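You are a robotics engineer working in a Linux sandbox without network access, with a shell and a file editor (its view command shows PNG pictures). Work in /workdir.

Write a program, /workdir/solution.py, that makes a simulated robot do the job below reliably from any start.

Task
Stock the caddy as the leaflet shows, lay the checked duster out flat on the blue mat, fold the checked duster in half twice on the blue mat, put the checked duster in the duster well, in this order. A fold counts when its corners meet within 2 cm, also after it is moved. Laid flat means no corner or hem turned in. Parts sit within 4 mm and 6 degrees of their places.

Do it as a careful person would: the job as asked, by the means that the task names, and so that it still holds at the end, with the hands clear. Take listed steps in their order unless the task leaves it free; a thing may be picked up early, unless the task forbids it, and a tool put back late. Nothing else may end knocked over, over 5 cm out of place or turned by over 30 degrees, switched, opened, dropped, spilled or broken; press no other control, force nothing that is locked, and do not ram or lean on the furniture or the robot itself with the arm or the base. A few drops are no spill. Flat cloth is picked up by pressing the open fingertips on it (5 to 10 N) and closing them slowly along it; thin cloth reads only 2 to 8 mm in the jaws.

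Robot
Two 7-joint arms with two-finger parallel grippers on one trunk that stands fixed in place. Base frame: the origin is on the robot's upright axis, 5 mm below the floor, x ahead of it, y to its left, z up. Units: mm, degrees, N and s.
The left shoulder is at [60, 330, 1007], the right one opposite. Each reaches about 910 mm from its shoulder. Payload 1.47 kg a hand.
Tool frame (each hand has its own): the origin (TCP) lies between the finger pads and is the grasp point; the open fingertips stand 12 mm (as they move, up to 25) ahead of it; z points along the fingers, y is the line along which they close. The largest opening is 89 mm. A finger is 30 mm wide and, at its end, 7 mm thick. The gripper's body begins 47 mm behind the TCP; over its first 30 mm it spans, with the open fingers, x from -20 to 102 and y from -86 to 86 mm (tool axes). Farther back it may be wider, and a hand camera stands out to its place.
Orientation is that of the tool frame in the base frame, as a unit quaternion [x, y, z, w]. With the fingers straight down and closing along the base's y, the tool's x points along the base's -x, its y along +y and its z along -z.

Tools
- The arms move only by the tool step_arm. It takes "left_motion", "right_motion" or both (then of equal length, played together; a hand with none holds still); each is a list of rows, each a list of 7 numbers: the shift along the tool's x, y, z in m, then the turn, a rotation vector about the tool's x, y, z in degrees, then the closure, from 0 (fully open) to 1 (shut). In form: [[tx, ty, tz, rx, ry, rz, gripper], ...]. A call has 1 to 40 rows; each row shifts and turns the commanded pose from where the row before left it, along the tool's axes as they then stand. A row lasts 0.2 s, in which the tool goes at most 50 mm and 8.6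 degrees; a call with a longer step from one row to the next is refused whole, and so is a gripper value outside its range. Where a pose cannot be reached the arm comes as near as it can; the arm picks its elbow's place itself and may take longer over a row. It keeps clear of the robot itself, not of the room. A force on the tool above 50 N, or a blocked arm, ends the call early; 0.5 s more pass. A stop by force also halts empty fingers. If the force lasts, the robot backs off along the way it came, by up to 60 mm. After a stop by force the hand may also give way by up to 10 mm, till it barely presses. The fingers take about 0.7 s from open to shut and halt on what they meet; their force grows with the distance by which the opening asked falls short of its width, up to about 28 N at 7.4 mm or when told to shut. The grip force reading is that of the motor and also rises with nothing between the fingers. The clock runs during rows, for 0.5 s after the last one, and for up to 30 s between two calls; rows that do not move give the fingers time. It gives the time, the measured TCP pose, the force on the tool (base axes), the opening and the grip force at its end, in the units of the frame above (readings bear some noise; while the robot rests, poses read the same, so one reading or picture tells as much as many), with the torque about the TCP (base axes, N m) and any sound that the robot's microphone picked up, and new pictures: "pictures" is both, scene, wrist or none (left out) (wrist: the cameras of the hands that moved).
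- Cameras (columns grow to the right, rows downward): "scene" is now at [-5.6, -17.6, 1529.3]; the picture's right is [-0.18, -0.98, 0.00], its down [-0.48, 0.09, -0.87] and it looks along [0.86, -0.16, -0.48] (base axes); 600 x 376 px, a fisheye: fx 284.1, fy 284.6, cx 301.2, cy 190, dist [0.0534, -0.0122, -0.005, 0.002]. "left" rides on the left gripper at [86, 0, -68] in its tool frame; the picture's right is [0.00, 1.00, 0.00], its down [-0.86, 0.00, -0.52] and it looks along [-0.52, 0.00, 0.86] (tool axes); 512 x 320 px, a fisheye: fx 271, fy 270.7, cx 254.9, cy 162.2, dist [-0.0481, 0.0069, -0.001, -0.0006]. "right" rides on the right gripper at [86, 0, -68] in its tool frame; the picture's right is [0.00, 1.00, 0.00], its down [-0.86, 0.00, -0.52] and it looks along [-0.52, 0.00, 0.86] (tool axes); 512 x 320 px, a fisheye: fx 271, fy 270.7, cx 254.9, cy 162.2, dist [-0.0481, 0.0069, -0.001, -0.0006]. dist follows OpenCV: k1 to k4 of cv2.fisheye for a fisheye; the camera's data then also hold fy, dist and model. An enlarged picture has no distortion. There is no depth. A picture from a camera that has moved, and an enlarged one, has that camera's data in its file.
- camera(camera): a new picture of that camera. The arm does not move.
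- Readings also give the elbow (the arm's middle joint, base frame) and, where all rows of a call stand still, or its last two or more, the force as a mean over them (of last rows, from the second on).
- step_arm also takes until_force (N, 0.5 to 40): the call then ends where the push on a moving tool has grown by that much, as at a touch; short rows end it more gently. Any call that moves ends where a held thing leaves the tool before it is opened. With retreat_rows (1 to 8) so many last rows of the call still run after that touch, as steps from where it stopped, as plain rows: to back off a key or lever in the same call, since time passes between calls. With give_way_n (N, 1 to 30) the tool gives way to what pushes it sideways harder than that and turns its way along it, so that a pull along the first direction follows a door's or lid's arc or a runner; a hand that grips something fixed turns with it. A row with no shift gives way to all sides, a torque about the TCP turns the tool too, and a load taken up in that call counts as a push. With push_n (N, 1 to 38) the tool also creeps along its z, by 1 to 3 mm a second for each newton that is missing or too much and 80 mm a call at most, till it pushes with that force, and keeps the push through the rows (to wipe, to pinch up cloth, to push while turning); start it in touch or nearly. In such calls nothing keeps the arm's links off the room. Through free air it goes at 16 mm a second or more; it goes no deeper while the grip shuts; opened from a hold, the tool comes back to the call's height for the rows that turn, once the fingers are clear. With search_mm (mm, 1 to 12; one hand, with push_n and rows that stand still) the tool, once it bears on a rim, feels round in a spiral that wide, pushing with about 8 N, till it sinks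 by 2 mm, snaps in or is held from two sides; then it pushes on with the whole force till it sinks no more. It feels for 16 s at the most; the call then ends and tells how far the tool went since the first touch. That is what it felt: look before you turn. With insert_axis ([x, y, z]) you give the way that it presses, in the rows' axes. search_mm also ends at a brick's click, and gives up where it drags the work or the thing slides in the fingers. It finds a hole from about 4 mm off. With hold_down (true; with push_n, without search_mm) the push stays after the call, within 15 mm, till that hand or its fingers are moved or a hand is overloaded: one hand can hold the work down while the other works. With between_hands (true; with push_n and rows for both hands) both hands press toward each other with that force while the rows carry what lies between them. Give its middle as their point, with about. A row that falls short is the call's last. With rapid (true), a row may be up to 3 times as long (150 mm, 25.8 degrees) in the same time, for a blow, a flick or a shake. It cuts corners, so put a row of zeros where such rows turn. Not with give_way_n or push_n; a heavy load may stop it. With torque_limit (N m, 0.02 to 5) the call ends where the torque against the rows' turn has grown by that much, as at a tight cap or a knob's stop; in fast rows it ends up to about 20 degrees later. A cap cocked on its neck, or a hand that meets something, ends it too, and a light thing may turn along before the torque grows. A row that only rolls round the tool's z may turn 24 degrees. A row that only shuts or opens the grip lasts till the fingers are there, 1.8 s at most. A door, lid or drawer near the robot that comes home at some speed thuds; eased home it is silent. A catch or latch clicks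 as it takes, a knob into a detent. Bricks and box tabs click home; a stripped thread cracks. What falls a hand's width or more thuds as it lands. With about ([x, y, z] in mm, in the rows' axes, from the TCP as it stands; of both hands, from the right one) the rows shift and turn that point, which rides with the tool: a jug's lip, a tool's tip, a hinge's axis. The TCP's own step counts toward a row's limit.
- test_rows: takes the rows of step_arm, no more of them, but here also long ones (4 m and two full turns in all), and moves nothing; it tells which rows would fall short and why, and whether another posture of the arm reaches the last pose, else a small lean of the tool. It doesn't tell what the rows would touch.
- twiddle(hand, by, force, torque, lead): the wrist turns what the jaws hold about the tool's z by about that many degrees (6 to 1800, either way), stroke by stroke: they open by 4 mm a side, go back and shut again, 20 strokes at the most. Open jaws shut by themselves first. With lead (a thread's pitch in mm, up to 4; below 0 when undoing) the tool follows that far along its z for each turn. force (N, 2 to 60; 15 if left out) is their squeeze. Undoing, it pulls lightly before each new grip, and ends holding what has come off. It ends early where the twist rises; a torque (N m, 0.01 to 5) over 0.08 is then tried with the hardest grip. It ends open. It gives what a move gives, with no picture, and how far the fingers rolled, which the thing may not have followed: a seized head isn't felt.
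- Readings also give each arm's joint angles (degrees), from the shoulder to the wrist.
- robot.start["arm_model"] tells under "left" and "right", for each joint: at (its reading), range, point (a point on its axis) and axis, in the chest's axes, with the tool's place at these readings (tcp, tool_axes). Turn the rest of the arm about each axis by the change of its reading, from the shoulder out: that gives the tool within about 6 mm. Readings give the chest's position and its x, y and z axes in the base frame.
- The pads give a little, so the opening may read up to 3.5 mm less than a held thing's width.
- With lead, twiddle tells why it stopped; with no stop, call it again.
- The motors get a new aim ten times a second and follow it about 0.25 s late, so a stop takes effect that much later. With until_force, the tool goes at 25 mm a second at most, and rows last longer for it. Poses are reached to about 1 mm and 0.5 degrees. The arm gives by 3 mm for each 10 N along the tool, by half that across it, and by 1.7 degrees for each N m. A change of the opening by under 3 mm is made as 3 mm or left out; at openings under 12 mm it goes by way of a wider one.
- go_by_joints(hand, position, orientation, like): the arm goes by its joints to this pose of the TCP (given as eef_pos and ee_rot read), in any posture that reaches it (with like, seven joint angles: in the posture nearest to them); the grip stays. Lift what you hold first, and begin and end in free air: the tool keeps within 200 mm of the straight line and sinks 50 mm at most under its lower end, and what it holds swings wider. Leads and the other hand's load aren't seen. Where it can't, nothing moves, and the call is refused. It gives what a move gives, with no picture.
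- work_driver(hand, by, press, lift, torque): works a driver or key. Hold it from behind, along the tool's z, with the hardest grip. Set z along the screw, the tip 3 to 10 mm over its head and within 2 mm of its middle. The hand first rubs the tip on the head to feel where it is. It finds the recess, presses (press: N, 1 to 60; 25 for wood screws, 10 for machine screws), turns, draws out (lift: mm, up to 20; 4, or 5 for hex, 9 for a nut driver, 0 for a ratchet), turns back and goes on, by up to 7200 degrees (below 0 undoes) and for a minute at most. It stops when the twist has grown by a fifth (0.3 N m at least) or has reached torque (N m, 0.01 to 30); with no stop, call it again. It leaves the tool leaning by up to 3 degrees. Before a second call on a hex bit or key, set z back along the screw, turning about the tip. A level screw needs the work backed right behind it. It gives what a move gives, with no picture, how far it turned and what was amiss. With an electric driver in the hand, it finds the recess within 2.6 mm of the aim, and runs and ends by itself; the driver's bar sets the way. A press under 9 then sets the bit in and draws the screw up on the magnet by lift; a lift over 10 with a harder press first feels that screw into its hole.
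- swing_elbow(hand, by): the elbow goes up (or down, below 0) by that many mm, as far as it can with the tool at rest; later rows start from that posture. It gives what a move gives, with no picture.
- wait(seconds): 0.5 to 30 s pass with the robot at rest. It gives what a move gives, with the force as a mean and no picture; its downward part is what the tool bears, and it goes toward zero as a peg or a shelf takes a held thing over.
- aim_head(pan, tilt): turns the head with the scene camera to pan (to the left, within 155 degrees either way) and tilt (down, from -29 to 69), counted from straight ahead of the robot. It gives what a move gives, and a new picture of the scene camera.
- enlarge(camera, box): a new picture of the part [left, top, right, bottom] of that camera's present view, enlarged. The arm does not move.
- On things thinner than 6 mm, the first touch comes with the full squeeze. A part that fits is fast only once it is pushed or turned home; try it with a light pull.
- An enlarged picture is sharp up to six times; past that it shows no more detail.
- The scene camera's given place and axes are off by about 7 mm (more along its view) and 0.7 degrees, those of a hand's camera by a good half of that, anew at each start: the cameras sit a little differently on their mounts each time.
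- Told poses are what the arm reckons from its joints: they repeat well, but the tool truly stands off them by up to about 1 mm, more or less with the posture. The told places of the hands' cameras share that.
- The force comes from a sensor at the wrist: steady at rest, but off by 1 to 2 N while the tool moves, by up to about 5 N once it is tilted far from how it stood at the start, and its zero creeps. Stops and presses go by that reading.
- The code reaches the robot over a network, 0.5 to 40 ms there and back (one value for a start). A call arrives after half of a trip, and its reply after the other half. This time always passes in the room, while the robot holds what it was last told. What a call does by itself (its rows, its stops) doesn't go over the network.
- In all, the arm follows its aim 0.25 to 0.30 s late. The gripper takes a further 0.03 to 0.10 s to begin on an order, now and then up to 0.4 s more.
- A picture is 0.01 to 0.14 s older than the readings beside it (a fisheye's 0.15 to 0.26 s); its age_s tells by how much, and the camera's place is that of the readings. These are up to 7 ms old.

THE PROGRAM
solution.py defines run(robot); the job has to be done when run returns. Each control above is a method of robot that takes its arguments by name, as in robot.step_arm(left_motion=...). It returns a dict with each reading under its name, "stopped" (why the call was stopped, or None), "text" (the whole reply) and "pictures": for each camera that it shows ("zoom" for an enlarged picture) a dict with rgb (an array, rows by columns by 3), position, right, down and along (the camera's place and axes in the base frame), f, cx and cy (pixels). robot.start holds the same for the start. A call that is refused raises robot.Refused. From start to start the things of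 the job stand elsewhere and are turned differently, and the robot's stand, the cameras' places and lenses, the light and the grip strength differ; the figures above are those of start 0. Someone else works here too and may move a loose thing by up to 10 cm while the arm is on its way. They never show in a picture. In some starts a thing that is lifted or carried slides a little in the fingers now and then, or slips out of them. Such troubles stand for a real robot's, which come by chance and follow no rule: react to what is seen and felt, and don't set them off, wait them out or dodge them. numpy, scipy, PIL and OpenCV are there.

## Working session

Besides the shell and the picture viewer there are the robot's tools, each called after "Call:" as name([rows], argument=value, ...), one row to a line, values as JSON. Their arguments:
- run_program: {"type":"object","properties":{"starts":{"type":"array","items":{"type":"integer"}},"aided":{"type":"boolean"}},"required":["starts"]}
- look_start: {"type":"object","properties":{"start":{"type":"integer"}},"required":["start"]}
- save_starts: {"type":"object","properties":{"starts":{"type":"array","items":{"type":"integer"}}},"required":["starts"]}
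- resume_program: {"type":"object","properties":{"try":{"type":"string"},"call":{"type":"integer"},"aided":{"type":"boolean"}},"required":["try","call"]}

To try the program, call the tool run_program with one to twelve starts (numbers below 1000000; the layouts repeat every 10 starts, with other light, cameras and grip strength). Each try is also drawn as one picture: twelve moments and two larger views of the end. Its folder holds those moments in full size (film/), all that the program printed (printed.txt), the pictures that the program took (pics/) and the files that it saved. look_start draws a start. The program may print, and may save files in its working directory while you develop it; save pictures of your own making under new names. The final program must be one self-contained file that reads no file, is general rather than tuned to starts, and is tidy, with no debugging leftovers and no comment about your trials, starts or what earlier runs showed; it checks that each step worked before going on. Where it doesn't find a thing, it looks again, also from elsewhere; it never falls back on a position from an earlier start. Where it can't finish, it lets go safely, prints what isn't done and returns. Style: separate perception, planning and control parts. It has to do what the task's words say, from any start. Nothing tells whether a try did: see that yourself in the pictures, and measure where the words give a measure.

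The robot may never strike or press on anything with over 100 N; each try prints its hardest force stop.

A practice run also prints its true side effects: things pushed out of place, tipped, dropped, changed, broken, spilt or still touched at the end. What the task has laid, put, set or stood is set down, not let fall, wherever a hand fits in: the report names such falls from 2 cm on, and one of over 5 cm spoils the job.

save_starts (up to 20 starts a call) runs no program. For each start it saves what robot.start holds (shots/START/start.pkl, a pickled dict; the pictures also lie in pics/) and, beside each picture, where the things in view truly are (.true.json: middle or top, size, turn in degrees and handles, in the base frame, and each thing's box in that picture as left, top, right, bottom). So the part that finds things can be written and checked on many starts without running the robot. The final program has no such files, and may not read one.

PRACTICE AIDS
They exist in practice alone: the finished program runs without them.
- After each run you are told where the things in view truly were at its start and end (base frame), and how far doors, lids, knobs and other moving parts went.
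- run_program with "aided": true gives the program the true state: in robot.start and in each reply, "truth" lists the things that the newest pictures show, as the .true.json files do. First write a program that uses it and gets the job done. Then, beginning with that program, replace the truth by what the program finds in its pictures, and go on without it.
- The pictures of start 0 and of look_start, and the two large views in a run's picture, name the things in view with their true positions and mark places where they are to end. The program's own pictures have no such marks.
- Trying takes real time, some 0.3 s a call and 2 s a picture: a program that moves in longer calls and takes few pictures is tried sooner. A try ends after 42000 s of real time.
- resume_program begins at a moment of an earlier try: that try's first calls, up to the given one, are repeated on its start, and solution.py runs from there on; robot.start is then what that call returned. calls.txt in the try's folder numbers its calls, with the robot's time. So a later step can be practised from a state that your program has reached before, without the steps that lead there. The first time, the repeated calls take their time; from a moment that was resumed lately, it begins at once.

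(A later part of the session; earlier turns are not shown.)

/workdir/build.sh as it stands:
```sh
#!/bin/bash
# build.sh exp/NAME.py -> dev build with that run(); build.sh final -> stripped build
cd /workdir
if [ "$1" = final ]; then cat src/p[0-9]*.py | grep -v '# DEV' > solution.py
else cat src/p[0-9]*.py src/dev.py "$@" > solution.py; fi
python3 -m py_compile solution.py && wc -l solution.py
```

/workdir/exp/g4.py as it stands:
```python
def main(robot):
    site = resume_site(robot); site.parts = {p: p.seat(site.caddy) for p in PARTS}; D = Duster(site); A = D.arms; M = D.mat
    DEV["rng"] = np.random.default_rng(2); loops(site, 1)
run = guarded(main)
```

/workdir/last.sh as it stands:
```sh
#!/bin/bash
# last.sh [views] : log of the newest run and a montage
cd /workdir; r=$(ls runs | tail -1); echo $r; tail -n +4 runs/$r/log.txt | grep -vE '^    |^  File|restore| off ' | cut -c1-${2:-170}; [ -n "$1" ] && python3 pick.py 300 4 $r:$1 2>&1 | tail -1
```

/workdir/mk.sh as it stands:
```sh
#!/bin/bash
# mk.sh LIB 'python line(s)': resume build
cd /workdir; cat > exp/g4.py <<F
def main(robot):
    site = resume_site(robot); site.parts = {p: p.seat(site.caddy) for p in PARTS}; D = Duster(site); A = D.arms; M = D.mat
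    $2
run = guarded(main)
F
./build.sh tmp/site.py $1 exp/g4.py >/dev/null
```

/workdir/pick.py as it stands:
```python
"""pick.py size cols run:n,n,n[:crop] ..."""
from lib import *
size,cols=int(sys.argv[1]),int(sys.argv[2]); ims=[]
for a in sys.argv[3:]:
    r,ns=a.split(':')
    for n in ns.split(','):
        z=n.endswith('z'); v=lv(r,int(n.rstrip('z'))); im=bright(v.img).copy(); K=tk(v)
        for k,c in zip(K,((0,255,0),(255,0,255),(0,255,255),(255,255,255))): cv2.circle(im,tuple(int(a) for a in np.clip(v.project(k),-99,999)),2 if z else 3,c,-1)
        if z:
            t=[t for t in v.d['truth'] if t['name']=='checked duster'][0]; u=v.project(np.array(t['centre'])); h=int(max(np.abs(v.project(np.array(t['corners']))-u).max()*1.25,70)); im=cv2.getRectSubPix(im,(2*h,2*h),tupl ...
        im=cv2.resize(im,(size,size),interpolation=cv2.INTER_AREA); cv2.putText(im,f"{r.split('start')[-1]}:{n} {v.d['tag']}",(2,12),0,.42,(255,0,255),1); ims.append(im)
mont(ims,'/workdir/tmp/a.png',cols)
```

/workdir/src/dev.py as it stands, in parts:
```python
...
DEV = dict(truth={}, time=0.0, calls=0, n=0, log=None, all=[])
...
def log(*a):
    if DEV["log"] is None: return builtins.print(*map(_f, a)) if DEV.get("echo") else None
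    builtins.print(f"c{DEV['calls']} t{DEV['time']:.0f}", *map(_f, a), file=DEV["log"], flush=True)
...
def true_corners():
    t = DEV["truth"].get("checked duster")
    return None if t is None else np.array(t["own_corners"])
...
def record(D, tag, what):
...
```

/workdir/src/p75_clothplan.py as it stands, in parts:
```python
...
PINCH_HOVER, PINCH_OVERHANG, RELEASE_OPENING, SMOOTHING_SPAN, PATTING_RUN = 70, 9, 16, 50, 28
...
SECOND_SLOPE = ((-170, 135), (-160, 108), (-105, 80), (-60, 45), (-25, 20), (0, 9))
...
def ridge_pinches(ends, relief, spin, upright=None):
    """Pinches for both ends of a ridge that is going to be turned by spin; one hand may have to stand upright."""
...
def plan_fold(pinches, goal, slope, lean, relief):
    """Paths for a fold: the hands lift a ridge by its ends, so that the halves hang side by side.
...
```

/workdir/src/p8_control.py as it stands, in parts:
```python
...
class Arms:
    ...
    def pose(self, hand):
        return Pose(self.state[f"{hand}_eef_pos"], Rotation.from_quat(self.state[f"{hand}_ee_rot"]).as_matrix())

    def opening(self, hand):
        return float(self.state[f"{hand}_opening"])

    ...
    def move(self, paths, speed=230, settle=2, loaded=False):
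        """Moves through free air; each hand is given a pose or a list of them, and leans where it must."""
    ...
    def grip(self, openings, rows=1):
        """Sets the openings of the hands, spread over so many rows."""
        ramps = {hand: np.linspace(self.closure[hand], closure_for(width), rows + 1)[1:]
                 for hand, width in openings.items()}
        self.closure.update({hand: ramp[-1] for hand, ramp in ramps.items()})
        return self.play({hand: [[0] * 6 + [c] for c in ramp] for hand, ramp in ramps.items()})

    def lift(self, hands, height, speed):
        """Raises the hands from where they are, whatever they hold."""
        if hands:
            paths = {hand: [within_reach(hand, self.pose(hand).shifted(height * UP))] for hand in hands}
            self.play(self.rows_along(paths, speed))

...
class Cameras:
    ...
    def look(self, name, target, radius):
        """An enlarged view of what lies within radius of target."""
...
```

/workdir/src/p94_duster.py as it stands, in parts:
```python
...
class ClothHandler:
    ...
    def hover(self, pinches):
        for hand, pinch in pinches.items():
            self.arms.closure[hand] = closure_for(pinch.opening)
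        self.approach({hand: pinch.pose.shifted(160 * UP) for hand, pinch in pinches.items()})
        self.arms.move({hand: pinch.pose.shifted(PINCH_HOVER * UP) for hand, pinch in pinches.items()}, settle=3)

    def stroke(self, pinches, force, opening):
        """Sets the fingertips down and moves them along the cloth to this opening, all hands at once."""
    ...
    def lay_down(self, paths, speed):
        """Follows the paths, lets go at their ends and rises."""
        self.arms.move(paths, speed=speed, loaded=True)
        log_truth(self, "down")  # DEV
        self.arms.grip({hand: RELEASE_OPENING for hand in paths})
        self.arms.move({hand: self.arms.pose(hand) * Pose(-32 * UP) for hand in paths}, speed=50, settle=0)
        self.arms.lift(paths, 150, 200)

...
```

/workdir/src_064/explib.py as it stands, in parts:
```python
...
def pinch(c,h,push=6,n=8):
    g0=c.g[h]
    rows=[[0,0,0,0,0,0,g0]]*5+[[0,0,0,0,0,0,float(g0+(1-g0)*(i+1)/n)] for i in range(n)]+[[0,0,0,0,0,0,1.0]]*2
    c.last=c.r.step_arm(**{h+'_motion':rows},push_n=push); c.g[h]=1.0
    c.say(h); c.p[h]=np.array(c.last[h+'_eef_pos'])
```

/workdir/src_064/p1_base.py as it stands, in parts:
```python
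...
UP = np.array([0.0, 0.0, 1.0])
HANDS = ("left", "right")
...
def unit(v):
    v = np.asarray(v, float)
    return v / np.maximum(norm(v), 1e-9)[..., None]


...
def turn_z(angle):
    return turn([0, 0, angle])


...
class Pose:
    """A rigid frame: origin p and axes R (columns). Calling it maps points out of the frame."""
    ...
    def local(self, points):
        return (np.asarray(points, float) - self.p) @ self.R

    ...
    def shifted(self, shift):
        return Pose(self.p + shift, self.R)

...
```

```bash
cd /workdir && cat src/p75_clothplan.py; cat src/dev.py; cat exp/f3.py
```

```text
# ======================================================================================
# Planning: holding the duster
# ======================================================================================

PINCH_HOVER, PINCH_OVERHANG, RELEASE_OPENING, SMOOTHING_SPAN, PATTING_RUN = 70, 9, 16, 50, 28
DOUBLED_CLOTH, FOUR_LAYERS = 1.25, 2.75
RIDGE_OPENING, RIDGE_LIFT, FOLD_DEPTH = 44, 170, 28
FIRST_SLOPE = ((-240, 155), (-228, 128), (-140, 92), (-80, 52), (-36, 22), (0, 4))
SECOND_SLOPE = ((-170, 135), (-160, 108), (-105, 80), (-60, 45), (-25, 20), (0, 9))


@dataclass
class Pinch(Option):
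    """A way to pinch the cloth: the fingers close along way and meet at point, while the hand moves by shift."""
    point: np.ndarray
    way: np.ndarray
    opening: float
    shift: np.ndarray
    tip: Tip = None

    @property
    def yaw(self):
        return tool_coordinates(self.hand, self.pose)[3]

    @property
    def tilt(self):
        return float(np.degrees(np.arcsin(self.pose.R[2, 0])))

    def yaw_for(self, way, point):
        """The yaw that turns the pinch this way at point, as far as the wrist rolls with ease."""
        ahead = azimuth(self.hand, point)
        return ahead + np.clip(wrap(self.yaw + heading(way) - heading(self.way) - ahead), -120, 120)

    def aimed_at(self, tip, deeper):
        """The same pinch for a tip that lies a little elsewhere, gathering so much more."""
        move = tip.p - self.tip.p + deeper * self.way
        return Pinch(self.hand, self.pose.shifted(move), self.cost, self.point + move, self.way, self.opening + deeper,
                     self.shift + deeper / 2 * self.way, tip)

    def leaned(self, lean):
        """The same pinch with the fingers pointing a little toward lean, which raises the finger on that side."""
        return replace(self, pose=Pose(self.point, leaning(lean)) * self.pose.shifted(-self.point))

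    def strain(self, way, point):
        """How hard it is on the wrist to turn the pinch this way at point."""
        roll = abs(wrap(self.yaw + heading(way) - heading(self.way) - azimuth(self.hand, point)))
        return 0.1 * roll + 0.6 * max(roll - 120, 0)


def pinch_options(hand, point, way, opening, relief, shift=np.zeros(3), least_tilt=-16):
    """The poses in which both fingertips stand on the mat for this pinch."""
    options = []
    for yaw, tilt in itertools.product(heading(way) + vec(-90, 90), range(least_tilt, 53, 4)):
        R = tool_pose(point, yaw, tilt * toward(yaw)).R
        pose = Pose(point - R @ [-13 * np.clip(R[2, 0] / 0.17, -1, 1), 0, fingertip_lead(0)], R)
        opened = pose.shifted(-shift + (fingertip_lead(opening) - fingertip_lead(0)) * -R[:, 2])
        if reachable(hand, pose) and reachable(hand, opened) and relief.under_hand(opened, opening) > -4:
            options.append(Pinch(hand, pose, abs(tilt) + 0.1 * abs(wrist_roll(hand, pose)), point, way, opening, shift))
    return options


def tip_options(hand, tip, depth, relief, goal=None):
    """The ways to gather so much cloth at a tip against the inner finger. goal tells where the tip will go."""
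    options, opening = [], depth + PINCH_OVERHANG
    for skew in range(-45, 46, 15):
        way = turn_z(skew) @ tip.inward
        for pinch in pinch_options(hand, tip.p + 7 * tip.inward + (depth - 7) * way, way, opening, relief, opening / 2 * way):
            pinch.tip = tip
            pinch.cost += skew ** 2 / 40 + (pinch.strain(goal.inward, goal.p) if goal else 0)
            options.append(pinch)
    return options


def smoothing_options(hand, start, outward, relief):
    """The ways to set the shut fingers down at start and to open them, so that one holds and one strokes outward."""
    options = []
    for skew in range(-30, 31, 15):
        shift = SMOOTHING_SPAN / 2 * turn_z(skew) @ outward
        options += [Pinch(hand, p.pose, p.cost + skew ** 2 / 30, p.point, p.way, 0, shift + 1.5 * UP).leaned(3.5 * p.way)
                    for p in pinch_options(hand, start + shift, unit(shift), SMOOTHING_SPAN, relief)]
    return options


def patting_options(hand, tip, relief):
    """The ways to press the shut fingertips on a tip, after they have pushed it outward."""
    return [Pinch(hand, p.pose, p.cost + skew ** 2 / 30, p.point, p.way, 0, -PATTING_RUN * tip.inward)
            for skew in range(-45, 46, 15)
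            for p in pinch_options(hand, tip.p, turn_z(skew) @ tip.inward, 0, relief)]


def holding_options(pinch, relief, before, point, yaw, slant=(0, 0), weights=(1, 1)):
    """The tool poses that hold the pinched cloth at point, with no part of the fingertips below it.

    slant holds the leans, along and across the pads, that suit the cloth best, and weights how much each matters.
    before is the hand's last pose.
    """
    held, options = pinch.pose.local(pinch.point), []
    fingers = np.vstack([box.corners() for box in hand_boxes(RELEASE_OPENING) if box.kind == "finger"])
    for change in itertools.product(range(-54, 67, 6), range(-60, 61, 6)):
        tilt, roll = np.add(slant, change)
        R = turn_z(yaw) @ leaning([0, roll]) @ leaning([tilt, 0]) @ FINGERS_DOWN
        pose = Pose(at_height(point - R @ held, point[2] - (fingers @ R[2]).min()), R)
        if reachable(pinch.hand, pose) and relief.under_hand(pose, RELEASE_OPENING) > 0:
            swing = np.degrees(norm(R[:, 2] - before.R[:, 2]))
            options.append(Option(pinch.hand, pose, norm(np.multiply(change, weights)) ** 2 + 0.5 * swing ** 2))
    return options


def plan_route(pinches, stations, relief):
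    """Tool paths that take the pinched cloth through stations: for each hand a list of (point, yaw[, slant])."""
    paths = {hand: [pinch.pose] for hand, pinch in pinches.items()}
    for step in zip(*(stations[hand] for hand in pinches)):
        chosen = choose([holding_options(pinch, relief, paths[hand][-1], *station)
                         for (hand, pinch), station in zip(pinches.items(), step)])
        for hand, option in chosen.items():
            paths[hand].append(option.pose)
    return {hand: path[1:] for hand, path in paths.items()}


def ridge_pinches(ends, relief, spin, upright=None):
    """Pinches for both ends of a ridge that is going to be turned by spin; one hand may have to stand upright."""
    way = unit(np.cross(ends["left"] - ends["right"], UP))
    options = [pinch_options(hand, point, way, RIDGE_OPENING, relief, least_tilt=-32) for hand, point in ends.items()]
    for pinch in itertools.chain(*options):
        roll = pinch.yaw + spin - azimuth(pinch.hand, (ends["left"] + ends["right"]) / 2)
        pinch.cost += pinch.tilt ** 2 / (1 if pinch.hand == upright else 20) + 10 * max(abs(roll) - 125, 0)
    return choose(options)


def plan_fold(pinches, goal, slope, lean, relief):
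    """Paths for a fold: the hands lift a ridge by its ends, so that the halves hang side by side.

    They turn it anticlockwise as needed and trail it along the x of goal, where the ridge comes to lie. They sink so
    gently that the mat combs the hems back, and the fingers lean to the rear, or else the upper half would jut out.
    """
    middle = (pinches["left"].point + pinches["right"].point) / 2
    spin, top = 45 + wrap(goal.yaw - heading(pinches["left"].way) - 45, 180), middle + RIDGE_LIFT * UP
    line = [goal([x, 0, z]) for x, z in slope]
    steps = [(top + share * (line[0] - top), share) for share in np.arange(5) / 5] + [(point, 1) for point in line]
    stations = {}
    for hand, pinch in pinches.items():
        roll = -lean * toward(pinch.yaw + spin + 90) @ goal.R[:, 0]
        stations[hand] = [(point + turn_z(share * spin) @ (pinch.point - middle), pinch.yaw + share * spin,
                           (pinch.tilt, share * roll), (6, 2)) for point, share in steps]
    return plan_route(pinches, stations, relief)


def plan_stowing(edge, way, caddy, relief):
    """Pinch and path for the left hand to take a fold, at edge and closing along way, and trail it into the well."""
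    opening = FOLD_DEPTH + PINCH_OVERHANG
    options = pinch_options("left", edge + FOLD_DEPTH * way, way, opening, relief, opening / 2 * way)
    for pinch in options:
        pinch.cost += pinch.strain(-caddy.R[:, 1], caddy.p)
    # The inner finger stands on four layers, and the outer one has to reach down to the mat.
    pinch = choose([options])["left"].leaned(6 * way)
    yaw, start = pinch.yaw_for(-caddy.R[:, 1], caddy.p), pinch.point + 22 * UP
    line = [caddy([-8, y, z]) for y, z in ((-185, 50), (-110, 60), (-40, 48), (40, 25), (68, 5))]
    stations = [(start + share * (line[0] - start), pinch.yaw + share * (yaw - pinch.yaw)) for share in np.arange(4) / 4]
    stations = [(*station, (pinch.tilt, 0)) for station in stations + [(point, yaw) for point in line]]
    return {"left": pinch}, plan_route({"left": pinch}, {"left": stations}, relief)


def plan_fetching(points, relief):
    """Pinch and path for the left hand to take the cloth at one of these points and to trail it onto the mat."""
    for point in points:
        point = point - relief.clearance(point[None]) * UP
        options = [pinch for way in range(0, 180, 45) for pinch in pinch_options("left", point, toward(way), 40, relief)]
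        if options:
            pinches = choose([options])
            line = [point + 360 * UP, *(relief.mat([-60, y, z]) for y, z in ((130, 370), (100, 200), (10, 20)))]
            return pinches, plan_route(pinches, {"left": [(p, pinches["left"].yaw) for p in line]}, relief)
    raise Trouble("the duster was not found")


def probing_pose(hand, corner, depths):
    """The tool pose in which the shut fingertips reach just so far into a corner, along each of its two sides."""
    sides = [turn_z(angle) @ corner.inward for angle in (-45, 45)]
    rolls = [wrap(heading(side) - azimuth(hand, corner.p), 180) for side in sides]
    widths = (15, 7) if abs(rolls[0]) < abs(rolls[1]) else (7, 15)
    place = corner.p + np.subtract(depths, widths) @ sides + fingertip_lead(0) * UP
    return tool_pose(place, azimuth(hand, corner.p) + min(rolls, key=abs))


def peek_pose(hand, point):
    """A tool pose that puts the hand's camera straight above point."""
    yaw = azimuth(hand, point)
    for tilt in range(20, 60, 4):
        R = tool_pose(point, yaw, tilt * toward(yaw)).R
        pose = Pose(point + 210 * UP - R @ CAMERA_PLACE, R)
        if spare_reach(hand, pose) >= 0:
            break
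    return pose


def fold_misfit(corners):
    """How far apart corners that lie like this would end up after a perfect first fold."""
    line = unit(corners[2] + corners[3] - corners[0] - corners[1])
    return max(abs((corners[1] - corners[0]) @ line), abs((corners[2] - corners[3]) @ line))


# ---------------- DEV ONLY ----------------
import pickle, builtins, time, traceback, os
np.set_printoptions(precision=1, suppress=True, linewidth=200)
DEV = dict(truth={}, time=0.0, calls=0, n=0, log=None, all=[])
def _f(a):
    if isinstance(a, (float, np.floating)): return f"{a:.2f}"
    if isinstance(a, Pose): return f"<{a.p} yaw {a.yaw:.1f} z {a.R[:,2].round(2).tolist()}>"
    if isinstance(a, (list, tuple)): return "[" + " ".join(_f(x) for x in a) + "]"
    if isinstance(a, dict): return "{" + " ".join(f"{k}:{_f(x)}" for k, x in a.items()) + "}"
    return str(a)
def log(*a):
    if DEV["log"] is None: return builtins.print(*map(_f, a)) if DEV.get("echo") else None
    builtins.print(f"c{DEV['calls']} t{DEV['time']:.0f}", *map(_f, a), file=DEV["log"], flush=True)
class Spy:
    def __init__(self, robot):
        self.robot, self.start, self.Refused = robot, robot.start, robot.Refused
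        DEV["log"] = open("log.txt", "w"); self.note(robot.start)
    def note(self, r):
        DEV["time"] = r.get("time", DEV["time"])
        if "left_elbow" in r:
            with open("states.pkl", "ab") as f: pickle.dump(dict(call=DEV["calls"], **{k: v for k, v in r.items() if k.startswith(("left_", "right_"))}), f)
        if r.get("pictures") and r.get("truth"):
            DEV["all"] = r["truth"]
            for t in r["truth"]: DEV["truth"][t["name"]] = t
    def __getattr__(self, name):
        def call(**kw):
            r = getattr(self.robot, name)(**kw); DEV["calls"] += 1; self.note(r); return r
        return call
def keep_view(name, picture, view, cams):
    DEV["n"] += 1; view.number = DEV["n"]
    site = DEV.get("site")
    fr = {k: (f.p, f.R) for k, f in (("caddy", site.caddy), ("mat", site.mat)) if f is not None} if site else {}
    pic = dict(picture); pic["rgb"] = cv2.imencode(".png", picture["rgb"])[1]
    pickle.dump(dict(name=name, picture=pic, mount=cams.mounts[name], mounts=cams.mounts, white=cams.whites[name], truth=DEV["all"], call=DEV["calls"], tag=DEV.get("tag"),
                     hands={h: (cams.arms.pose(h).p, cams.arms.pose(h).R, cams.arms.opening(h)) for h in HANDS}, **fr), open(f"v{DEV['n']:03d}.pkl", "wb"))
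def true_frame(name):
    t = DEV["truth"].get(name)
    return t and Pose(t["top"], turn_z(t["yaw"] + 90))
def off_truth(frame, name):
    t = true_frame(name)
    return None if t is None else np.r_[frame.p - t.p, wrap(frame.yaw - t.yaw)]
def true_corners():
    t = DEV["truth"].get("checked duster")
    return None if t is None else np.array(t["own_corners"])
def guarded(main):
    def run(robot):
        try: main(Spy(robot))
        except Exception as e:
            log(traceback.format_exc()); builtins.print("EXC", repr(e)[:200])
    return run
def cloth_truth(mat):
    t = DEV["truth"].get("checked duster")
    return "" if t is None else str(mat.local(true_corners()).round().astype(int).tolist()).replace(" ", "") + f" open {t['lies_open']} top {int(t['top_z'] - mat.p[2])}"
def log_cloth(D, sheet):
    log("LOOK", sheet.view.number, f"share {sheet.share:.2f}", sheet.sides().round().astype(int), f"rag {sheet.raggedness():.0f}", "|", cloth_truth(D.mat))
def log_truth(D, tag):
    if not DEV["truth"]: return
    DEV["tag"] = tag; v = D.site.cameras.look("scene", D.mat.p if norm(D.arms.pose("left").p - D.site.caddy.p) > 150 else D.site.caddy.p, 300)
    log("  ", tag, v.number, cloth_truth(D.mat))
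def spread_of(tag):
    K = true_corners(); d = norm(K[:, None] - K); M = DEV["site"].mat; L = M.local(K)
    if tag == "F1":
        o = np.argsort(L[:, 1]); log("RESULT F1", (L[o[0]] - L[o[1]]).round(), (L[o[2]] - L[o[3]]).round(), round(d[o[0], o[1]]), round(d[o[2], o[3]]))
    else: log("RESULT", tag, round(d.max()), str((L - at_height(L.mean(0), L[:, 2].min())).round().astype(int).tolist()).replace(" ", ""))
def part_error(part, pose, full=False):
    T = [t for t in DEV["all"] if t["name"].split()[-1] == part.name.split()[-1]]
    if pose is None or not T: return "-"
    t = min(T, key=lambda t: norm(pose.p - t["centre"])); tilt = np.degrees(np.arccos(np.clip(pose.R[2, 2], -1, 1)))
    if full: return f"{pose.p - t['centre']} yaw {wrap(pose.yaw - t['yaw'] + 90, 180):.1f} tilt {tilt:.0f}/{t['tilt']}"
    return f"{norm(pose.p - t['centre']):.1f}" + (f"(t{tilt:.0f}/{t['tilt']})" if abs(tilt - t["tilt"]) > 3 else "")
def record(D, tag, what):
    if not DEV["truth"]: return
    rec = dict(tag=tag, call=DEV["calls"], V={k: DEV.get(k) for k in ("how", "v1", "v2")})
    if tag in ("pinched", "first"):
        log_truth(D, tag); rec.update(points={h: D.mat.local(p.point) for h, p in what.items()}, tilt={h: p.tilt for h, p in what.items()}, op={h: D.arms.opening(h) for h in what})
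    elif tag in ("FLAT", "PEEK"): rec.update(seen=D.mat.local([c.p for c in what]), blunt=[c.bluntness for c in what], quad=D.mat.local([c.p for c in DEV["quad"].corners]), qn=DEV["quad"].view.number)
    elif what is None: rec.update(at=D.mat.local(DEV["at"]))
    else: rec.update(seen=D.mat.local([c.p for c in what.corners]), share=what.share, rag=what.raggedness(), probes=DEV.get("probes"))
    K = D.mat.local(true_corners()); t = DEV["truth"]["checked duster"]; rec.update(K=K, n=DEV["n"], open=t["lies_open"], top=t["top_z"] - D.mat.p[2])
    d = norm(K[:, None] - K)
    if tag in ("F1", "F2", "WELL", "PROBED", "WPROBED"): log("RESULT", tag, np.sort(d, 1)[:, 1].max().round() if tag == "F1" else d.max().round())
    with open("rec.pkl", "ab") as f: pickle.dump(rec, f)
def loops(site, span):
    D = Duster(site); t0 = DEV["time"]
    for loop in range(12):
        if DEV["time"] > t0 + span: break
        try:
            sheet, c = D.spread(-45 if loop else 180); record(D, "FLAT", c); log("FLAT")
            D.stow(D.fold_again(D.fold_once(c)))
        except Trouble as e:
            log("TROUBLE!", e); D.let_go()
def main(robot):
    DEV["rng"] = np.random.default_rng(int(robot.start["pictures"]["scene"]["rgb"].sum()))
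    site = DEV["site"] = Site(robot); site.survey(); S = Stocker(site); S.stock()
    log("STOCKED", [p.name for p in S.missing()]); loops(site, 1100)
run = guarded(main)
```

```bash
cd /workdir && cat src/p8_control.py src/p5_cloth.py src/p90_site.py
```

```text
# ======================================================================================
# Control: arms and cameras
# ======================================================================================

ROW_TIME, ROWS_PER_CALL, ROW_TURN = 0.2, 40, 8.0


def closure_for(opening):
    return float(np.clip(1 - opening / MAX_OPENING, 0, 1))


def as_path(poses):
    return poses if isinstance(poses, list) else [poses]


class Arms:
    """Moves the hands through tool poses given in the base frame."""

    def __init__(self, robot):
        self.robot, self.state = robot, dict(robot.start)
        self.closure = {hand: 1.0 if self.state[f"{hand}_grip_force"] > 5 else closure_for(self.opening(hand))
                        for hand in HANDS}
        self.aims = {}

    def pose(self, hand):
        return Pose(self.state[f"{hand}_eef_pos"], Rotation.from_quat(self.state[f"{hand}_ee_rot"]).as_matrix())

    def opening(self, hand):
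        return float(self.state[f"{hand}_opening"])

    def force(self, hand):
        return vec(*self.state[f"{hand}_ft_force"])

    def shape(self, hand):
        return [box.placed(self.pose(hand)) for box in hand_boxes(self.opening(hand))]

    def coordinates(self, hand):
        """Where the next rows begin: under a load that bends the arm, this is its last aim and not its reading."""
        roll = self.state[f"{hand}_joint angles"][6] * (1 if hand == "left" else -1)
        return tool_coordinates(hand, self.aims.pop(hand, self.pose(hand)), roll)

    def play(self, rows, **options):
        """Runs rows for one hand or both; gives the reason if they were stopped."""
        for first in range(0, max(map(len, rows.values())), ROWS_PER_CALL):
            motions = {f"{hand}_motion": np.array(r[first:first + ROWS_PER_CALL], float).tolist()
                       for hand, r in rows.items()}
            self.state.update(self.robot.step_arm(**motions, **options))
            if self.state["stopped"]:
                if "as much as was asked" not in self.state["stopped"]: log("   STOPPED:", self.state["stopped"][:150], [self.force(h) for h in rows])  # DEV
                return self.state["stopped"]
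        return None

    def rows_along(self, paths, speed):
        """Rows that lead the hands through their waypoints in step with each other."""
        knots = {hand: np.array([self.coordinates(hand), *(tool_coordinates(hand, pose) for pose in path)])
                 for hand, path in paths.items()}
        legs = np.array([np.diff(k, axis=0) for k in knots.values()])
        lengths = np.maximum(norm(legs[..., :3]) / (speed * ROW_TIME),
                             (np.abs(legs[..., 3]) + norm(legs[..., 4:])) / ROW_TURN).max(0)
        times = np.r_[0, np.cumsum(lengths + 1e-6)]
        ticks = np.linspace(0, times[-1], int(np.ceil(times[-1])) + 1)
        rows = {}
        for hand, knot in knots.items():
            poses = [tool_pose(c[:3], c[3], c[4:]) for c in np.array([np.interp(ticks, times, k) for k in knot.T]).T]
            steps = [a.inverse() * b for a, b in zip(poses, poses[1:])]
            rows[hand] = [[*s.p / 1000, *Rotation.from_matrix(s.R).as_rotvec(degrees=True), self.closure[hand]]
                          for s in steps]
        return rows

    def still(self, hand, count):
        return [[0] * 6 + [self.closure[hand]]] * count

    def move(self, paths, speed=230, settle=2, loaded=False):
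        """Moves through free air; each hand is given a pose or a list of them, and leans where it must."""
        paths = {hand: [within_reach(hand, pose) for pose in as_path(path)] for hand, path in paths.items()}
        rows = self.rows_along(paths, speed)
        stopped = self.play({hand: r + self.still(hand, settle) for hand, r in rows.items()})
        if stopped:
            raise Trouble(f"a move was {stopped}")
        for hand, path in paths.items():
            miss, twist = norm(self.pose(hand).p - path[-1].p), angle_between(self.pose(hand).R, path[-1].R)
            if miss > 3 + 9 * loaded or twist > 1.5 + loaded: log("   off", hand, tool_coordinates(hand, path[-1]), miss, twist, spare_reach(hand, path[-1]), self.state[f"{hand}_joint angles"], [l for l in self.state["text"].split("\n") if not l.startswith(("left_", "right_", "time", "chest", "head")) and "allow a turn" not in l][:2])  # DEV
            if miss > 25 or twist > 8:
                raise Trouble(f"the {hand} hand fell short of its aim")
            if loaded:
                self.aims[hand] = path[-1]

    def travel(self, paths, settle=2):
        """Moves hands that are not tied to each other, in an order that keeps the arms apart."""
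        paths = {hand: as_path(path) for hand, path in paths.items()}
        for group in moving_order({hand: self.pose(hand) for hand in HANDS}, paths):
            self.move({hand: paths[hand] for hand in group}, settle=settle)

    def park(self, poses):
        """Moves to these poses, high over the table, and there restores a posture that has drifted."""
        for attempt in range(2):
            try:
                self.travel(poses)
            except Trouble:
                if attempt:
                    raise
            for hand, pose in poses.items():
                joints = self.state[f"{hand}_joint angles"]
                if joints[1] < 0 or abs(joints[2]) > 30 or joints[5] < 0:
                    self.restore(hand, pose)
            if all(norm(self.pose(hand).p - pose.p) < 25 for hand, pose in poses.items()):
                return

    def restore(self, hand, pose):
        before = self.state[f"{hand}_joint angles"]  # DEV
        with contextlib.suppress(self.robot.Refused):
            self.state.update(self.robot.go_by_joints(hand=hand, position=pose.p.tolist(), like=PARKED_JOINTS,
                                                      orientation=Rotation.from_matrix(pose.R).as_quat().tolist()))
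        log("   restore", hand, np.round(before), np.round(self.state[f"{hand}_joint angles"]), self.state["stopped"])  # DEV

    def touch(self, hand, path, force, speed=25):
        """Moves slowly toward a pose, or through a list of them, until the hand meets this force; tells whether it did."""
        return bool(self.play(self.rows_along({hand: as_path(path)}, speed), until_force=force))

    def grip(self, openings, rows=1):
        """Sets the openings of the hands, spread over so many rows."""
        ramps = {hand: np.linspace(self.closure[hand], closure_for(width), rows + 1)[1:]
                 for hand, width in openings.items()}
        self.closure.update({hand: ramp[-1] for hand, ramp in ramps.items()})
        return self.play({hand: [[0] * 6 + [c] for c in ramp] for hand, ramp in ramps.items()})

    def lift(self, hands, height, speed):
        """Raises the hands from where they are, whatever they hold."""
        if hands:
            paths = {hand: [within_reach(hand, self.pose(hand).shifted(height * UP))] for hand in hands}
            self.play(self.rows_along(paths, speed))

    def press(self, hand, force):
        """Lets a hand sink the last few mm until it presses with this force; gives its height there."""
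        self.play({hand: self.still(hand, 9)}, push_n=force, insert_axis=(-self.pose(hand).R[2]).tolist())
        return self.pose(hand).p[2]

    def press_and_grip(self, shifts, force, opening):
        """Presses the fingertips down and brings them slowly to this opening, while each hand moves by its shift."""
        count, rows = 1 + int(max(abs(self.opening(hand) - opening) for hand in shifts) / 3.5), {}
        for hand, shift in shifts.items():
            step = self.pose(hand).R.T @ shift / count / 1000
            ramp = np.linspace(self.closure[hand], closure_for(opening), count + 1)[1:]
            rows[hand] = self.still(hand, 4) + [[*step, 0, 0, 0, closure] for closure in ramp]
            self.closure[hand] = ramp[-1]
            rows[hand] += self.still(hand, 2)
        down = unit(-sum(self.pose(hand).R[2] for hand in shifts))
        return self.play(rows, push_n=force, insert_axis=down.tolist())


class Cameras:
    """Takes enlarged pictures and keeps what is known of each camera's mounting error and colour cast."""

    def __init__(self, robot, arms):
        self.robot, self.arms = robot, arms
        self.mounts = {name: np.zeros(6) for name in ("scene", *HANDS)}
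        self.whites, self.lenses, self.places = {}, {}, {}
        for hand in HANDS:
            picture = robot.start["pictures"].get(hand) or robot.camera(camera=hand)["pictures"][hand]
            self.lenses[hand], self.places[hand] = picture, arms.pose(hand).inverse() * told_pose(picture)

    def aim_head(self, pan, tilt):
        self.lenses["scene"] = self.robot.aim_head(pan=pan, tilt=tilt)["pictures"]["scene"]
        self.places["scene"] = told_pose(self.lenses["scene"])

    def look(self, name, target, radius):
        """An enlarged view of what lies within radius of target."""
        lens = self.lenses[name]
        local = (self.arms.pose(name) * self.places[name] if name in HANDS else self.places[name]).local(target)
        size = vec(*lens["rgb"].shape[1::-1])
        half = np.clip(lens["f"] * np.arctan2(radius, norm(local)), size[0] / 12, size[1] / 2)
        middle = np.clip(fisheye_pixel(lens, local), half, size - half)
        box = [int(round(v)) for v in (*(middle - half), *(middle + half))]
        picture = self.robot.enlarge(camera=name, box=box)["pictures"]["zoom"]
        view = View(picture, self.mounts[name], screens=[box for hand in HANDS for box in self.arms.shape(hand)])
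        view.balance(self.whites.setdefault(name, white_point(view)))
        keep_view(name, picture, view, self)  # DEV
        return view


# ======================================================================================
# Perception: the duster
# ======================================================================================

@dataclass
class Tip:
    """A pointed place of the duster's outline, and the direction into the cloth.

    bluntness is how much is missing of a square point; trueness is how well the checks there suit a corner.
    """
    p: np.ndarray
    inward: np.ndarray
    bluntness: float = 0.0
    trueness: float = 1.0


class Silhouette:
    """The duster as a view shows it on a level plane, drawn with one pixel per mm.

    It is looked for within half (x, y) of the frame's origin, where nothing else has so much warmth of colour.
    """

    def __init__(self, view, frame, half, least_warmth=0.25):
        self.view, self.frame, self.half = view, frame, np.asarray(half, float)
        self.rgb = view.plan(view.rgb, frame.shifted(2 * UP), self.half, 1.0)
        red, green, blue = cv2.split(cv2.GaussianBlur(self.rgb, (0, 0), 0.9))
        warmth = (red - blue - 3) / (red + blue + 1)
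        warm = (warmth > least_warmth) & (red > 0.8 * green)
        warm = cv2.morphologyEx(warm.astype(np.uint8), cv2.MORPH_OPEN, np.ones((3, 3), np.uint8))
        warm = cv2.morphologyEx(warm, cv2.MORPH_CLOSE, cv2.getStructuringElement(cv2.MORPH_ELLIPSE, (9, 9)))
        contours = cv2.findContours(warm, cv2.RETR_EXTERNAL, cv2.CHAIN_APPROX_NONE)[0]
        contour = max(contours, key=cv2.contourArea, default=np.zeros((1, 1, 2), np.int32))
        self.share = cv2.contourArea(contour) / DUSTER_SIZE ** 2
        self.mask = cv2.drawContours(np.zeros_like(warm), [contour], -1, 1, -1)
        self.warmth = float(np.median(warmth[self.mask > 0]))
        self.outline = self.points_at(even_loop(contour[:, 0].astype(float)))
        self.middle = self.outline.mean(0)
        self.weave = weave_directions(green / (red + 1), self.mask)
        self.checks = red_lines(green / (red + 1), self.mask)

    def points_at(self, pixels):
        return self.frame(np.insert(pixels[..., ::-1] - self.half, 2, 0, axis=-1))

    def pixels_at(self, points):
        return (self.frame.local(points)[..., :2] + self.half)[..., ::-1]

    def tip_at(self, index):
        ahead, behind = (self.outline[(index + s * np.arange(20, 45)) % len(self.outline)].mean(0) for s in (1, -1))
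        point = self.outline[index]
        return Tip(point, unit(np.cross(UP, unit(ahead - point) - unit(behind - point))),
                   trueness=self.corner_likeness(point, heading(ahead - point), heading(behind - point)))

    def corner_likeness(self, point, first, second):
        """How well the red lines match those of a corner whose hems leave point with about these headings."""
        grid = np.array(list(itertools.product(np.arange(5, 76, 2.5), repeat=2)))
        weights = np.exp(-norm(grid / 78) ** 2)
        weights /= weights.sum()

        def standardised(values):
            values = values - (values @ weights)[..., None]
            return values / np.sqrt(values ** 2 @ weights + 1e-4)[..., None]

        ideal = standardised(np.exp(-(wrap(grid - CHECK_MARGIN, CHECK_PITCH) / 5.6) ** 2).max(1))
        grids = grid + np.array(list(itertools.product(range(-8, 9, 4), repeat=2)))[:, None]
        hems = [[toward(first + a), toward(second + b)] for a, b in itertools.product((-10, 0, 10), repeat=2)]
        seen = sample(self.checks, self.pixels_at(point + grids @ np.array(hems)[:, None]))
        return float((standardised(seen) * ideal @ weights).max())

    def tips(self, arm=22):
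        """The places where the outline turns outward by more than 30 degrees."""
        ahead, behind = (unit(np.roll(self.outline, -k, 0) - self.outline) for k in (arm, -arm))
        bend = np.degrees(np.arctan2(np.cross(-behind, ahead)[:, 2], np.sum(-behind * ahead, -1)))
        peaks = np.flatnonzero((bend > 30) & (bend == ndimage.maximum_filter1d(bend, 2 * arm, mode="wrap")))
        return [self.tip_at(index) for index in peaks]

    def extreme(self, way):
        return self.tip_at((self.outline @ way).argmax())

    def inner_points(self):
        """Points well within the outline, the innermost first."""
        depths = cv2.distanceTransform(self.mask, cv2.DIST_L2, 3)[::12, ::12]
        return self.points_at(12.0 * np.argwhere(depths > 12)[np.argsort(-depths[depths > 12]), ::-1])

    def refind(self, tip, reach):
        """The tip as this view shows it: the outline's outermost point near there, or None."""
        offset = self.outline - tip.p
        outward = -offset @ tip.inward - 0.3 * np.abs(offset @ np.cross(UP, tip.inward))
        best = np.where(norm(offset) < reach + 5, outward, -np.inf).argmax()
        if norm(offset[best]) >= reach:
            return None
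        depths = np.arange(25, 50, 2.0)
        across = self.outline[best] + depths[:, None, None] * tip.inward + np.outer(range(-90, 91), np.cross(UP, tip.inward))
        widths = sample(self.mask.astype(np.float32), self.pixels_at(across)).sum(1)
        return Tip(self.outline[best], tip.inward, float(np.median(widths / 2 - depths)))

    def corners(self):
        """The corners of the four-sided figure that fits the outline: near right, far right, far left, near left."""
        points = self.frame.local(self.outline)[:, :2].astype(np.float32)
        quad = cv2.boxPoints(cv2.minAreaRect(points))
        quad = quad[::-1] if cv2.contourArea(quad, oriented=True) < 0 else quad
        for _ in range(3):
            lines = [fit_side(points, a, b) for a, b in zip(quad, np.roll(quad, -1, 0))]
            crossings = np.cross(np.roll(lines, 1, 0), lines)
            if np.abs(crossings[:, 2]).min() > 0.5:
                quad = crossings[:, :2] / crossings[:, 2:]
        quad = self.frame(np.insert(np.roll(quad, -quad.sum(1).argmin(), 0), 2, 0, axis=1))
        return [Tip(q, unit(unit(a - q) + unit(b - q))) for q, a, b in zip(quad, np.roll(quad, 1, 0), np.roll(quad, -1, 0))]

    def sides(self):
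        """The lengths of the right, far, left and near side."""
        quad = np.array([corner.p for corner in self.corners])
        return norm(np.roll(quad, -1, 0) - quad)

    def gaps(self, points):
        """How far points lie from the outline."""
        return norm(np.asarray(points)[:, None] - self.outline[::2]).min(1)

    def raggedness(self):
        """The greatest distance from the sides of the four-sided figure to the outline."""
        quad = np.array([corner.p for corner in self.corners])
        return float(self.gaps(np.linspace(quad, np.roll(quad, -1, 0), 30)[3:-3].reshape(-1, 3)).max())

    def lies_open(self):
        """A hem that is turned in shortens two sides, or leaves a bay in the outline."""
        return self.share > 0.95 and self.sides().min() > DUSTER_SIZE - 12 and self.raggedness() < 12

    def hem_likeness(self, a, b):
        """How well the stretch between two tips passes for a whole hem: from corner to corner along the checks."""
        length, line = norm(b.p - a.p), np.linspace(a.p, b.p, 60)
        inward = unit(np.cross(UP, b.p - a.p))
        inward *= np.sign(inward @ (self.middle - a.p))
        weave = sample(self.weave, self.pixels_at(line[:, None] + np.arange(8, 50, 2)[:, None] * inward)).reshape(-1, 2)
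        aligned = weave.sum(0) @ toward(4 * (heading(b.p - a.p) - self.frame.yaw))[:2] / (norm(weave).sum() + 1e-9)
        depths = (self.outline - a.p) @ inward
        jutting = np.ptp(self.outline[depths < 60] @ unit(b.p - a.p)) - length - depths.min()
        return (2 * (a.trueness + b.trueness) + 1.2 * aligned - jutting / 70
                + min(length, DUSTER_SIZE) / 150 - max(length - DUSTER_SIZE - 15, 0) / 16)


def even_loop(pixels):
    """A closed contour, smoothed and spaced by one pixel; it runs anticlockwise as seen from above."""
    smooth = ndimage.gaussian_filter1d(pixels, 1.5, axis=0, mode="wrap")
    if cv2.contourArea(smooth.astype(np.float32), oriented=True) > 0:
        smooth = smooth[::-1]
    closed = np.vstack([smooth, smooth[:1]])
    along = np.r_[0, np.cumsum(norm(np.diff(closed, axis=0)))]
    return np.stack([np.interp(np.arange(max(along[-1], 1)), along, values) for values in closed.T], -1)


def fit_side(points, a, b):
    """The line (in homogeneous form) through the points along the middle of the stretch from a to b."""
    way = unit(b - a)
    along, across = (points - a) @ way / max(norm(b - a), 1), (points - a) @ [-way[1], way[0]]
    near = points[(np.abs(along - 0.5) < 0.36) & (np.abs(across) < 45)]
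    dx, dy, x, y = cv2.fitLine(near, cv2.DIST_HUBER, 0, 0.01, 0.01).ravel() if len(near) > 10 else (*way, *a)
    return vec(-dy, dx, x * dy - y * dx)


def weave_directions(greenness, mask):
    """For each pixel a vector at four times the heading of the red lines there, as long as they are strong."""
    slope = ndimage.gaussian_filter(greenness, 1.5, order=(1, 0)) + 1j * ndimage.gaussian_filter(greenness, 1.5, order=(0, 1))
    fourfold = slope ** 4 / (np.abs(slope) ** 2 + 1e-12) * cv2.erode(mask, np.ones((11, 11), np.uint8))
    return np.dstack([fourfold.real, fourfold.imag]).astype(np.float32)


def red_lines(greenness, mask):
    """For each pixel of the cloth how red it is, from 0 on the yellow ground to 1 on the lines."""
    inside = cv2.erode(mask, np.ones((5, 5), np.uint8)) > 0
    red, yellow = np.percentile(greenness[inside] if inside.any() else greenness, [4, 60])
    redness = np.clip((yellow - greenness) / (yellow - red + 1e-6), 0, 1) * inside
    return cv2.GaussianBlur(redness.astype(np.float32), (0, 0), 2.5)


def leaflet_foot(view, mat):
    """How far back (x in its frame) the mat is free of the leaflet."""
    white = view.plan(view.likeness("white"), mat, MAT_SIZE / 2 - [0, 6], 1.0) > 0.5
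    covered = ndimage.binary_opening(white, np.ones((5, 15))).any(1)
    return min([x for x in np.flatnonzero(covered) - MAT_SIZE[0] / 2 if x > 120], default=MAT_SIZE[0] / 2)


# ======================================================================================
# The job: finding the workplace
# ======================================================================================

WORK_AHEAD = vec(700, 150, 755)


class Site:
    """The robot with its workplace: where the caddy and the mat are, and how the cameras sit."""

    def __init__(self, robot):
        self.arms = Arms(robot)
        self.cameras = Cameras(robot, self.arms)
        self.caddy = self.mat = None
        self.parts = {}

    def obstacles(self, without=None):
        """The boxes of the caddy, its board and the parts as last seen."""
        return ([box.placed(self.caddy) for box in CADDY + BOARD]
                + [part.box(pose) for part, pose in self.parts.items() if part is not without])

    def relief(self, more=(), without=None, margin=4):
        return Relief(self.mat, [*self.obstacles(without), *more], margin)

    def follow_caddy(self, view):
        """Takes note if the caddy has been shifted."""
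        hidden_by = [part.box(pose) for part, pose in self.parts.items()]
        frame, support = fit_model(view, self.caddy, CADDY_RIMS, (5, 3, 2), (10, 10, 0.01, 2), hidden_by)
        log("caddy", frame.p - self.caddy.p, frame.yaw - self.caddy.yaw, support)  # DEV
        if support < 0.5:
            guess = match_model(view, CADDY_MODEL, self.caddy, (290, 400), (0,), range(-30, 31, 2))
            frame, support = fit_model(view, guess, CADDY_RIMS, (8, 5, 3, 2), (30, 30, 0.01, 5), hidden_by)
        if support > 0.5 and norm(frame(CADDY[0].corners()) - self.caddy(CADDY[0].corners())).max() > 1.5:
            self.caddy = frame

    def survey(self):
        self.arms.park(PARKED)
        for pan, tilt in ((8, 48), (25, 44), (-12, 44)):
            self.cameras.aim_head(pan, tilt)
            view = self.cameras.look("scene", turn_z(pan - 8) @ WORK_AHEAD, 650)
            around, yaws = Pose(WORK_AHEAD), range(-20, 21, 2)
            self.caddy = match_model(view, CADDY_MODEL, around, (400, 800), (0,), yaws)
            self.mat = match_model(view, MAT_MODEL, around.shifted(TABLE_LEVEL * UP), (400, 900), (0,), yaws)
            if self.calibrate_hands() and self.calibrate_head():
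                return
        raise Trouble("the caddy and the mat were not found")

    def calibrate_hands(self):
        """The left camera looks at the caddy and the right one at the mat, each from four sides."""
        frames = {"left": self.caddy * Pose([0, 130, 0]), "right": self.mat * Pose([0, 0, 65])}
        views = {hand: [] for hand in HANDS}
        for at, yaw, lean in (((-70, -30, 200), -80, (10, -12)), ((-180, 0, 210), 0, (58, 0)),
                              ((-70, 30, 200), 80, (10, 12)), ((-60, 0, 200), 0, (25, 0))):
            self.arms.move({hand: within_reach(hand, frames[hand] * tool_pose(at, yaw, lean)) for hand in HANDS},
                           settle=3)
            for hand in HANDS:
                views[hand].append(self.cameras.look(hand, frames[hand].p, 300))
        supports = self.fit_hands(views)
        log("hands", supports, self.cameras.mounts, off_truth(self.caddy, "duster well"), off_truth(self.mat, "blue mat"))  # DEV
        self.arms.park(PARKED)
        return min(supports) > 0.55

    def fit_hands(self, views):
        mounts = self.cameras.mounts
        mounts["left"], self.caddy, first = calibrate(views["left"], CADDY_MODEL, self.caddy, 24)
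        level = Pose([*self.mat.p[:2], self.caddy.p[2] + TABLE_LEVEL], self.mat.R)
        mounts["right"], self.mat, second = calibrate(views["right"], MAT_MODEL, level, 0)
        return first, second

    def calibrate_head(self):
        """Finds the head camera's mounting error from the caddy and the mat, whose places are known by now."""
        views = [self.cameras.look("scene", self.caddy([0, 70, 0]), 270), self.cameras.look("scene", self.mat.p, 320)]
        self.cameras.mounts["scene"], support = fit_mount(views, (CADDY_MODEL, MAT_MODEL), (self.caddy, self.mat))
        log("head", support, self.cameras.mounts["scene"])  # DEV
        return support > 0.55
```

```bash
cd /workdir && ./last.sh 20,21,22,23,24,25 200
```

```text
074_start54
c7 t439 foot 190.00 115 215.00
c9 t440 LOOK 3 share 1.05 [294 292 298 289] rag 5 | [[-180,178,3],[-154,-92,3],[121,-83,6],[109,203,-1]] open 0.97 top 6
c17 t453 peek 7 [[[-164.  -90.] 13] [[122. -76.] 9] [[108. 203.] 5] [[-177.  176.] 12]]
c23 t468 smooth 7 [[right [-160.5  -85.7] [-40.  -2.  -3.] 0 49.50]] [[0.8 0.4 3.9]]
c32 t484    patted 9 [[-180,178,3],[-158,-101,3],[121,-82,6],[109,203,-1]] open 0.97 top 6
c38 t496    patted 10 [[-180,178,3],[-158,-101,3],[123,-84,1],[109,203,-1]] open 0.97 top 6
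c44 t508    patted 11 [[-180,178,3],[-158,-101,3],[123,-84,1],[110,203,-1]] open 0.97 top 6
c50 t519    patted 12 [[-180,178,-2],[-158,-101,3],[123,-84,1],[110,203,-1]] open 0.97 top 6
c52 t523 LOOK 13 share 1.05 [292 292 300 290] rag 7 | [[-180,178,-2],[-158,-101,3],[123,-84,1],[110,203,-1]] open 0.97 top 6
c60 t536 peek 17 [[[-153.  -98.] 14] [[123. -77.] 8] [[109. 203.] 5] [[-180.  178.] 6]]
c60 t536 misfit 2.90 3.18
c60 t536 FLAT
c67 t555 gather 17 [[left [-34.5 186.5] [-86.   0.   0.] 44 2.30] [right [-14.4 -83.1] [-86.   0.   0.] 44 2.60]] [[-1.4 -0.6  8.3] [-1.  -0.8  8.8]]
c68 t555    pinched 18 [[-157,187,-2],[-138,-98,3],[111,-84,3],[91,205,-1]] open 0.86 top 19
c71 t566    down 19 [[-178,31,0],[107,38,5],[109,48,-2],[-181,41,-2]] open 0.45 top 28
c77 t576 LOOK 20 share 0.51 [301 142 289 138] rag 6 | [[-178,31,0],[107,38,5],[109,48,-2],[-181,41,-2]] open 0.48 top 12
c77 t576 RESULT F1 12.00
c84 t594 gather 20 [[left [-35.5 160.5] [ 91.   0. -28.] 44 3.60] [right [-34.2  48.6] [-89.   0.   0.] 44 2.60]] [[ 0.  -1.8  9.8] [-1.2  0.1 10. ]]
c85 t594    first 21 [[-156,28,0],[89,47,5],[93,53,-2],[-160,36,-2]] open 0.43 top 19
c93 t612 gather 21 [[left [-35.5 160.5] [ 91.   0. -28.] 44 4.30] [right [-34.2  48.6] [-89.   0.   0.] 44 4.00]] [[-0.4 -0.4  8.8] [ 1.4 -0.1  9.1]]
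c94 t612    pinched 22 [[-137,24,0],[80,44,5],[87,52,-2],[-143,31,-2]] open 0.39 top 33
c96 t620    down 23 [[35,31,-2],[54,44,7],[66,58,-1],[56,45,-1]] open 0.24 top 40
c101 t628 LOOK 24 share 0.27 [146 151 145 154] rag 7 | [[35,31,-2],[53,44,8],[66,58,-1],[56,45,-1]] open 0.27 top 23
c101 t628 RESULT F2 40.00
c139 t699 RESULT PROBED 40.00
```

View /workdir/tmp/a.png

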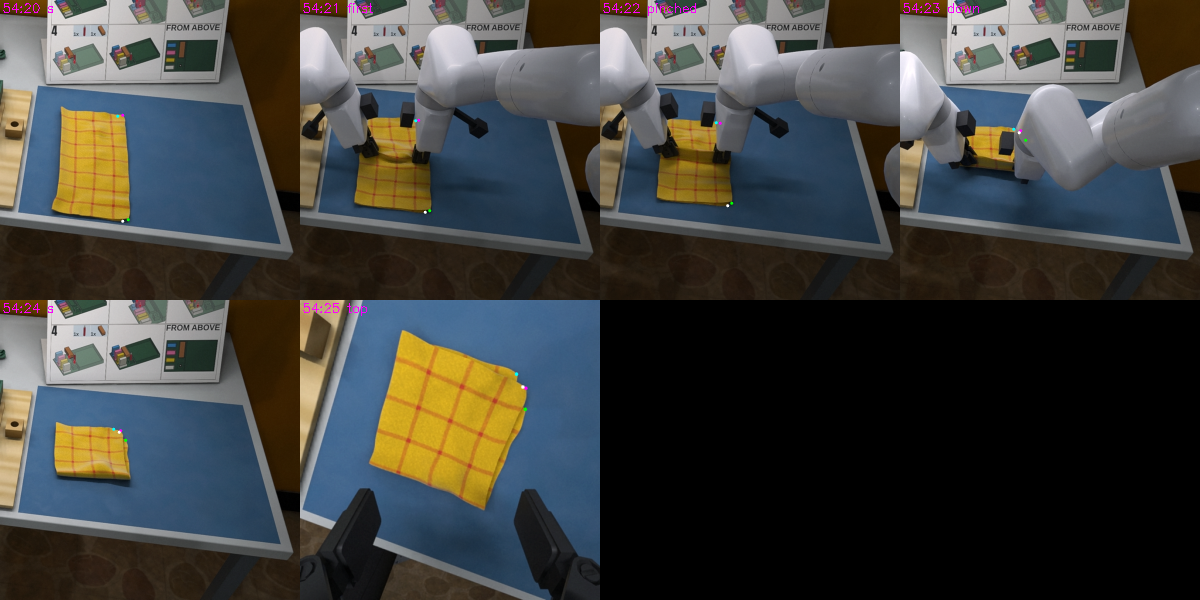

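```bash
cd /workdir
cat > exp/gs.py <<'E'
def rel(D, pinches, tag, zoom=True):
    A = D.arms
    DEV["tag"] = tag
    v = D.site.cameras.look("right", pinches["right"].point + 12 * UP, 45) if zoom else D.site.cameras.look("scene", D.mat.p, 300)
    line = unit(pinches["left"].point - pinches["right"].point); way = np.cross(line, UP)
    K = true_corners() - pinches["right"].point; L = np.c_[K @ way, K @ line, K[:, 2]]
    if "order" not in DEV: DEV["order"] = np.argsort(L[:, 0])
    near, far = L[L[:, 0] < 0], L[L[:, 0] > 0]
    log(tag, v.number, str(L.round().astype(int).tolist()).replace(" ", ""), "asym", L[:, 0].mean() * 2, "skew", far[:, 1].mean() - near[:, 1].mean(), "len", far[:, 0].mean() - near[:, 0].mean(), [A.opening(h) for h in HANDS])
def setup(D, inr=18, inl=10, dx=0):
    strip = D.look()
    corners = [corner.p for corner in strip.corners]
    line = unit(np.cross(UP, corners[1] + corners[2] - corners[0] - corners[3]))
    ends = {"left": (corners[2] + corners[3]) / 2 - inl * line + dx * D.ahead, "right": (corners[0] + corners[1]) / 2 + inr * line + dx * D.ahead}
    pinches = ridge_pinches(ends, D.relief, 0, upright="right")
    D.hover(pinches); rel(D, pinches, "start")
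    return pinches
def gat(D, pinches, op, force=9):
    D.stroke({h: replace(p, opening=op) for h, p in pinches.items()}, force, 0); rel(D, pinches, f"g{op}")
def rls(D, pinches, op):
    A = D.arms
    A.move({hand: pinch.pose.shifted(4 * UP) for hand, pinch in pinches.items()}, speed=50)
    A.grip(dict.fromkeys(pinches, RELEASE_OPENING)); A.lift(pinches, 10, 50); A.grip(dict.fromkeys(pinches, op)); rel(D, pinches, "rel")
def lay2(D, pinches):
    goal = D.mat * Pose([min(D.far_hem, 110) - 170, D.mat.local((pinches["left"].point + pinches["right"].point) / 2)[1], 0], turn_z(180))
    D.lay_down(plan_fold(pinches, goal, SECOND_SLOPE, 54, D.relief), 90)
    sq = D.look(); record(D, "F2", sq); return sq
E
./mk.sh exp/gs.py 'P = setup(D); gat(D, P, 44); rls(D, P, 56); gat(D, P, 56); lay2(D, P)'
```

```text
(no output)
```

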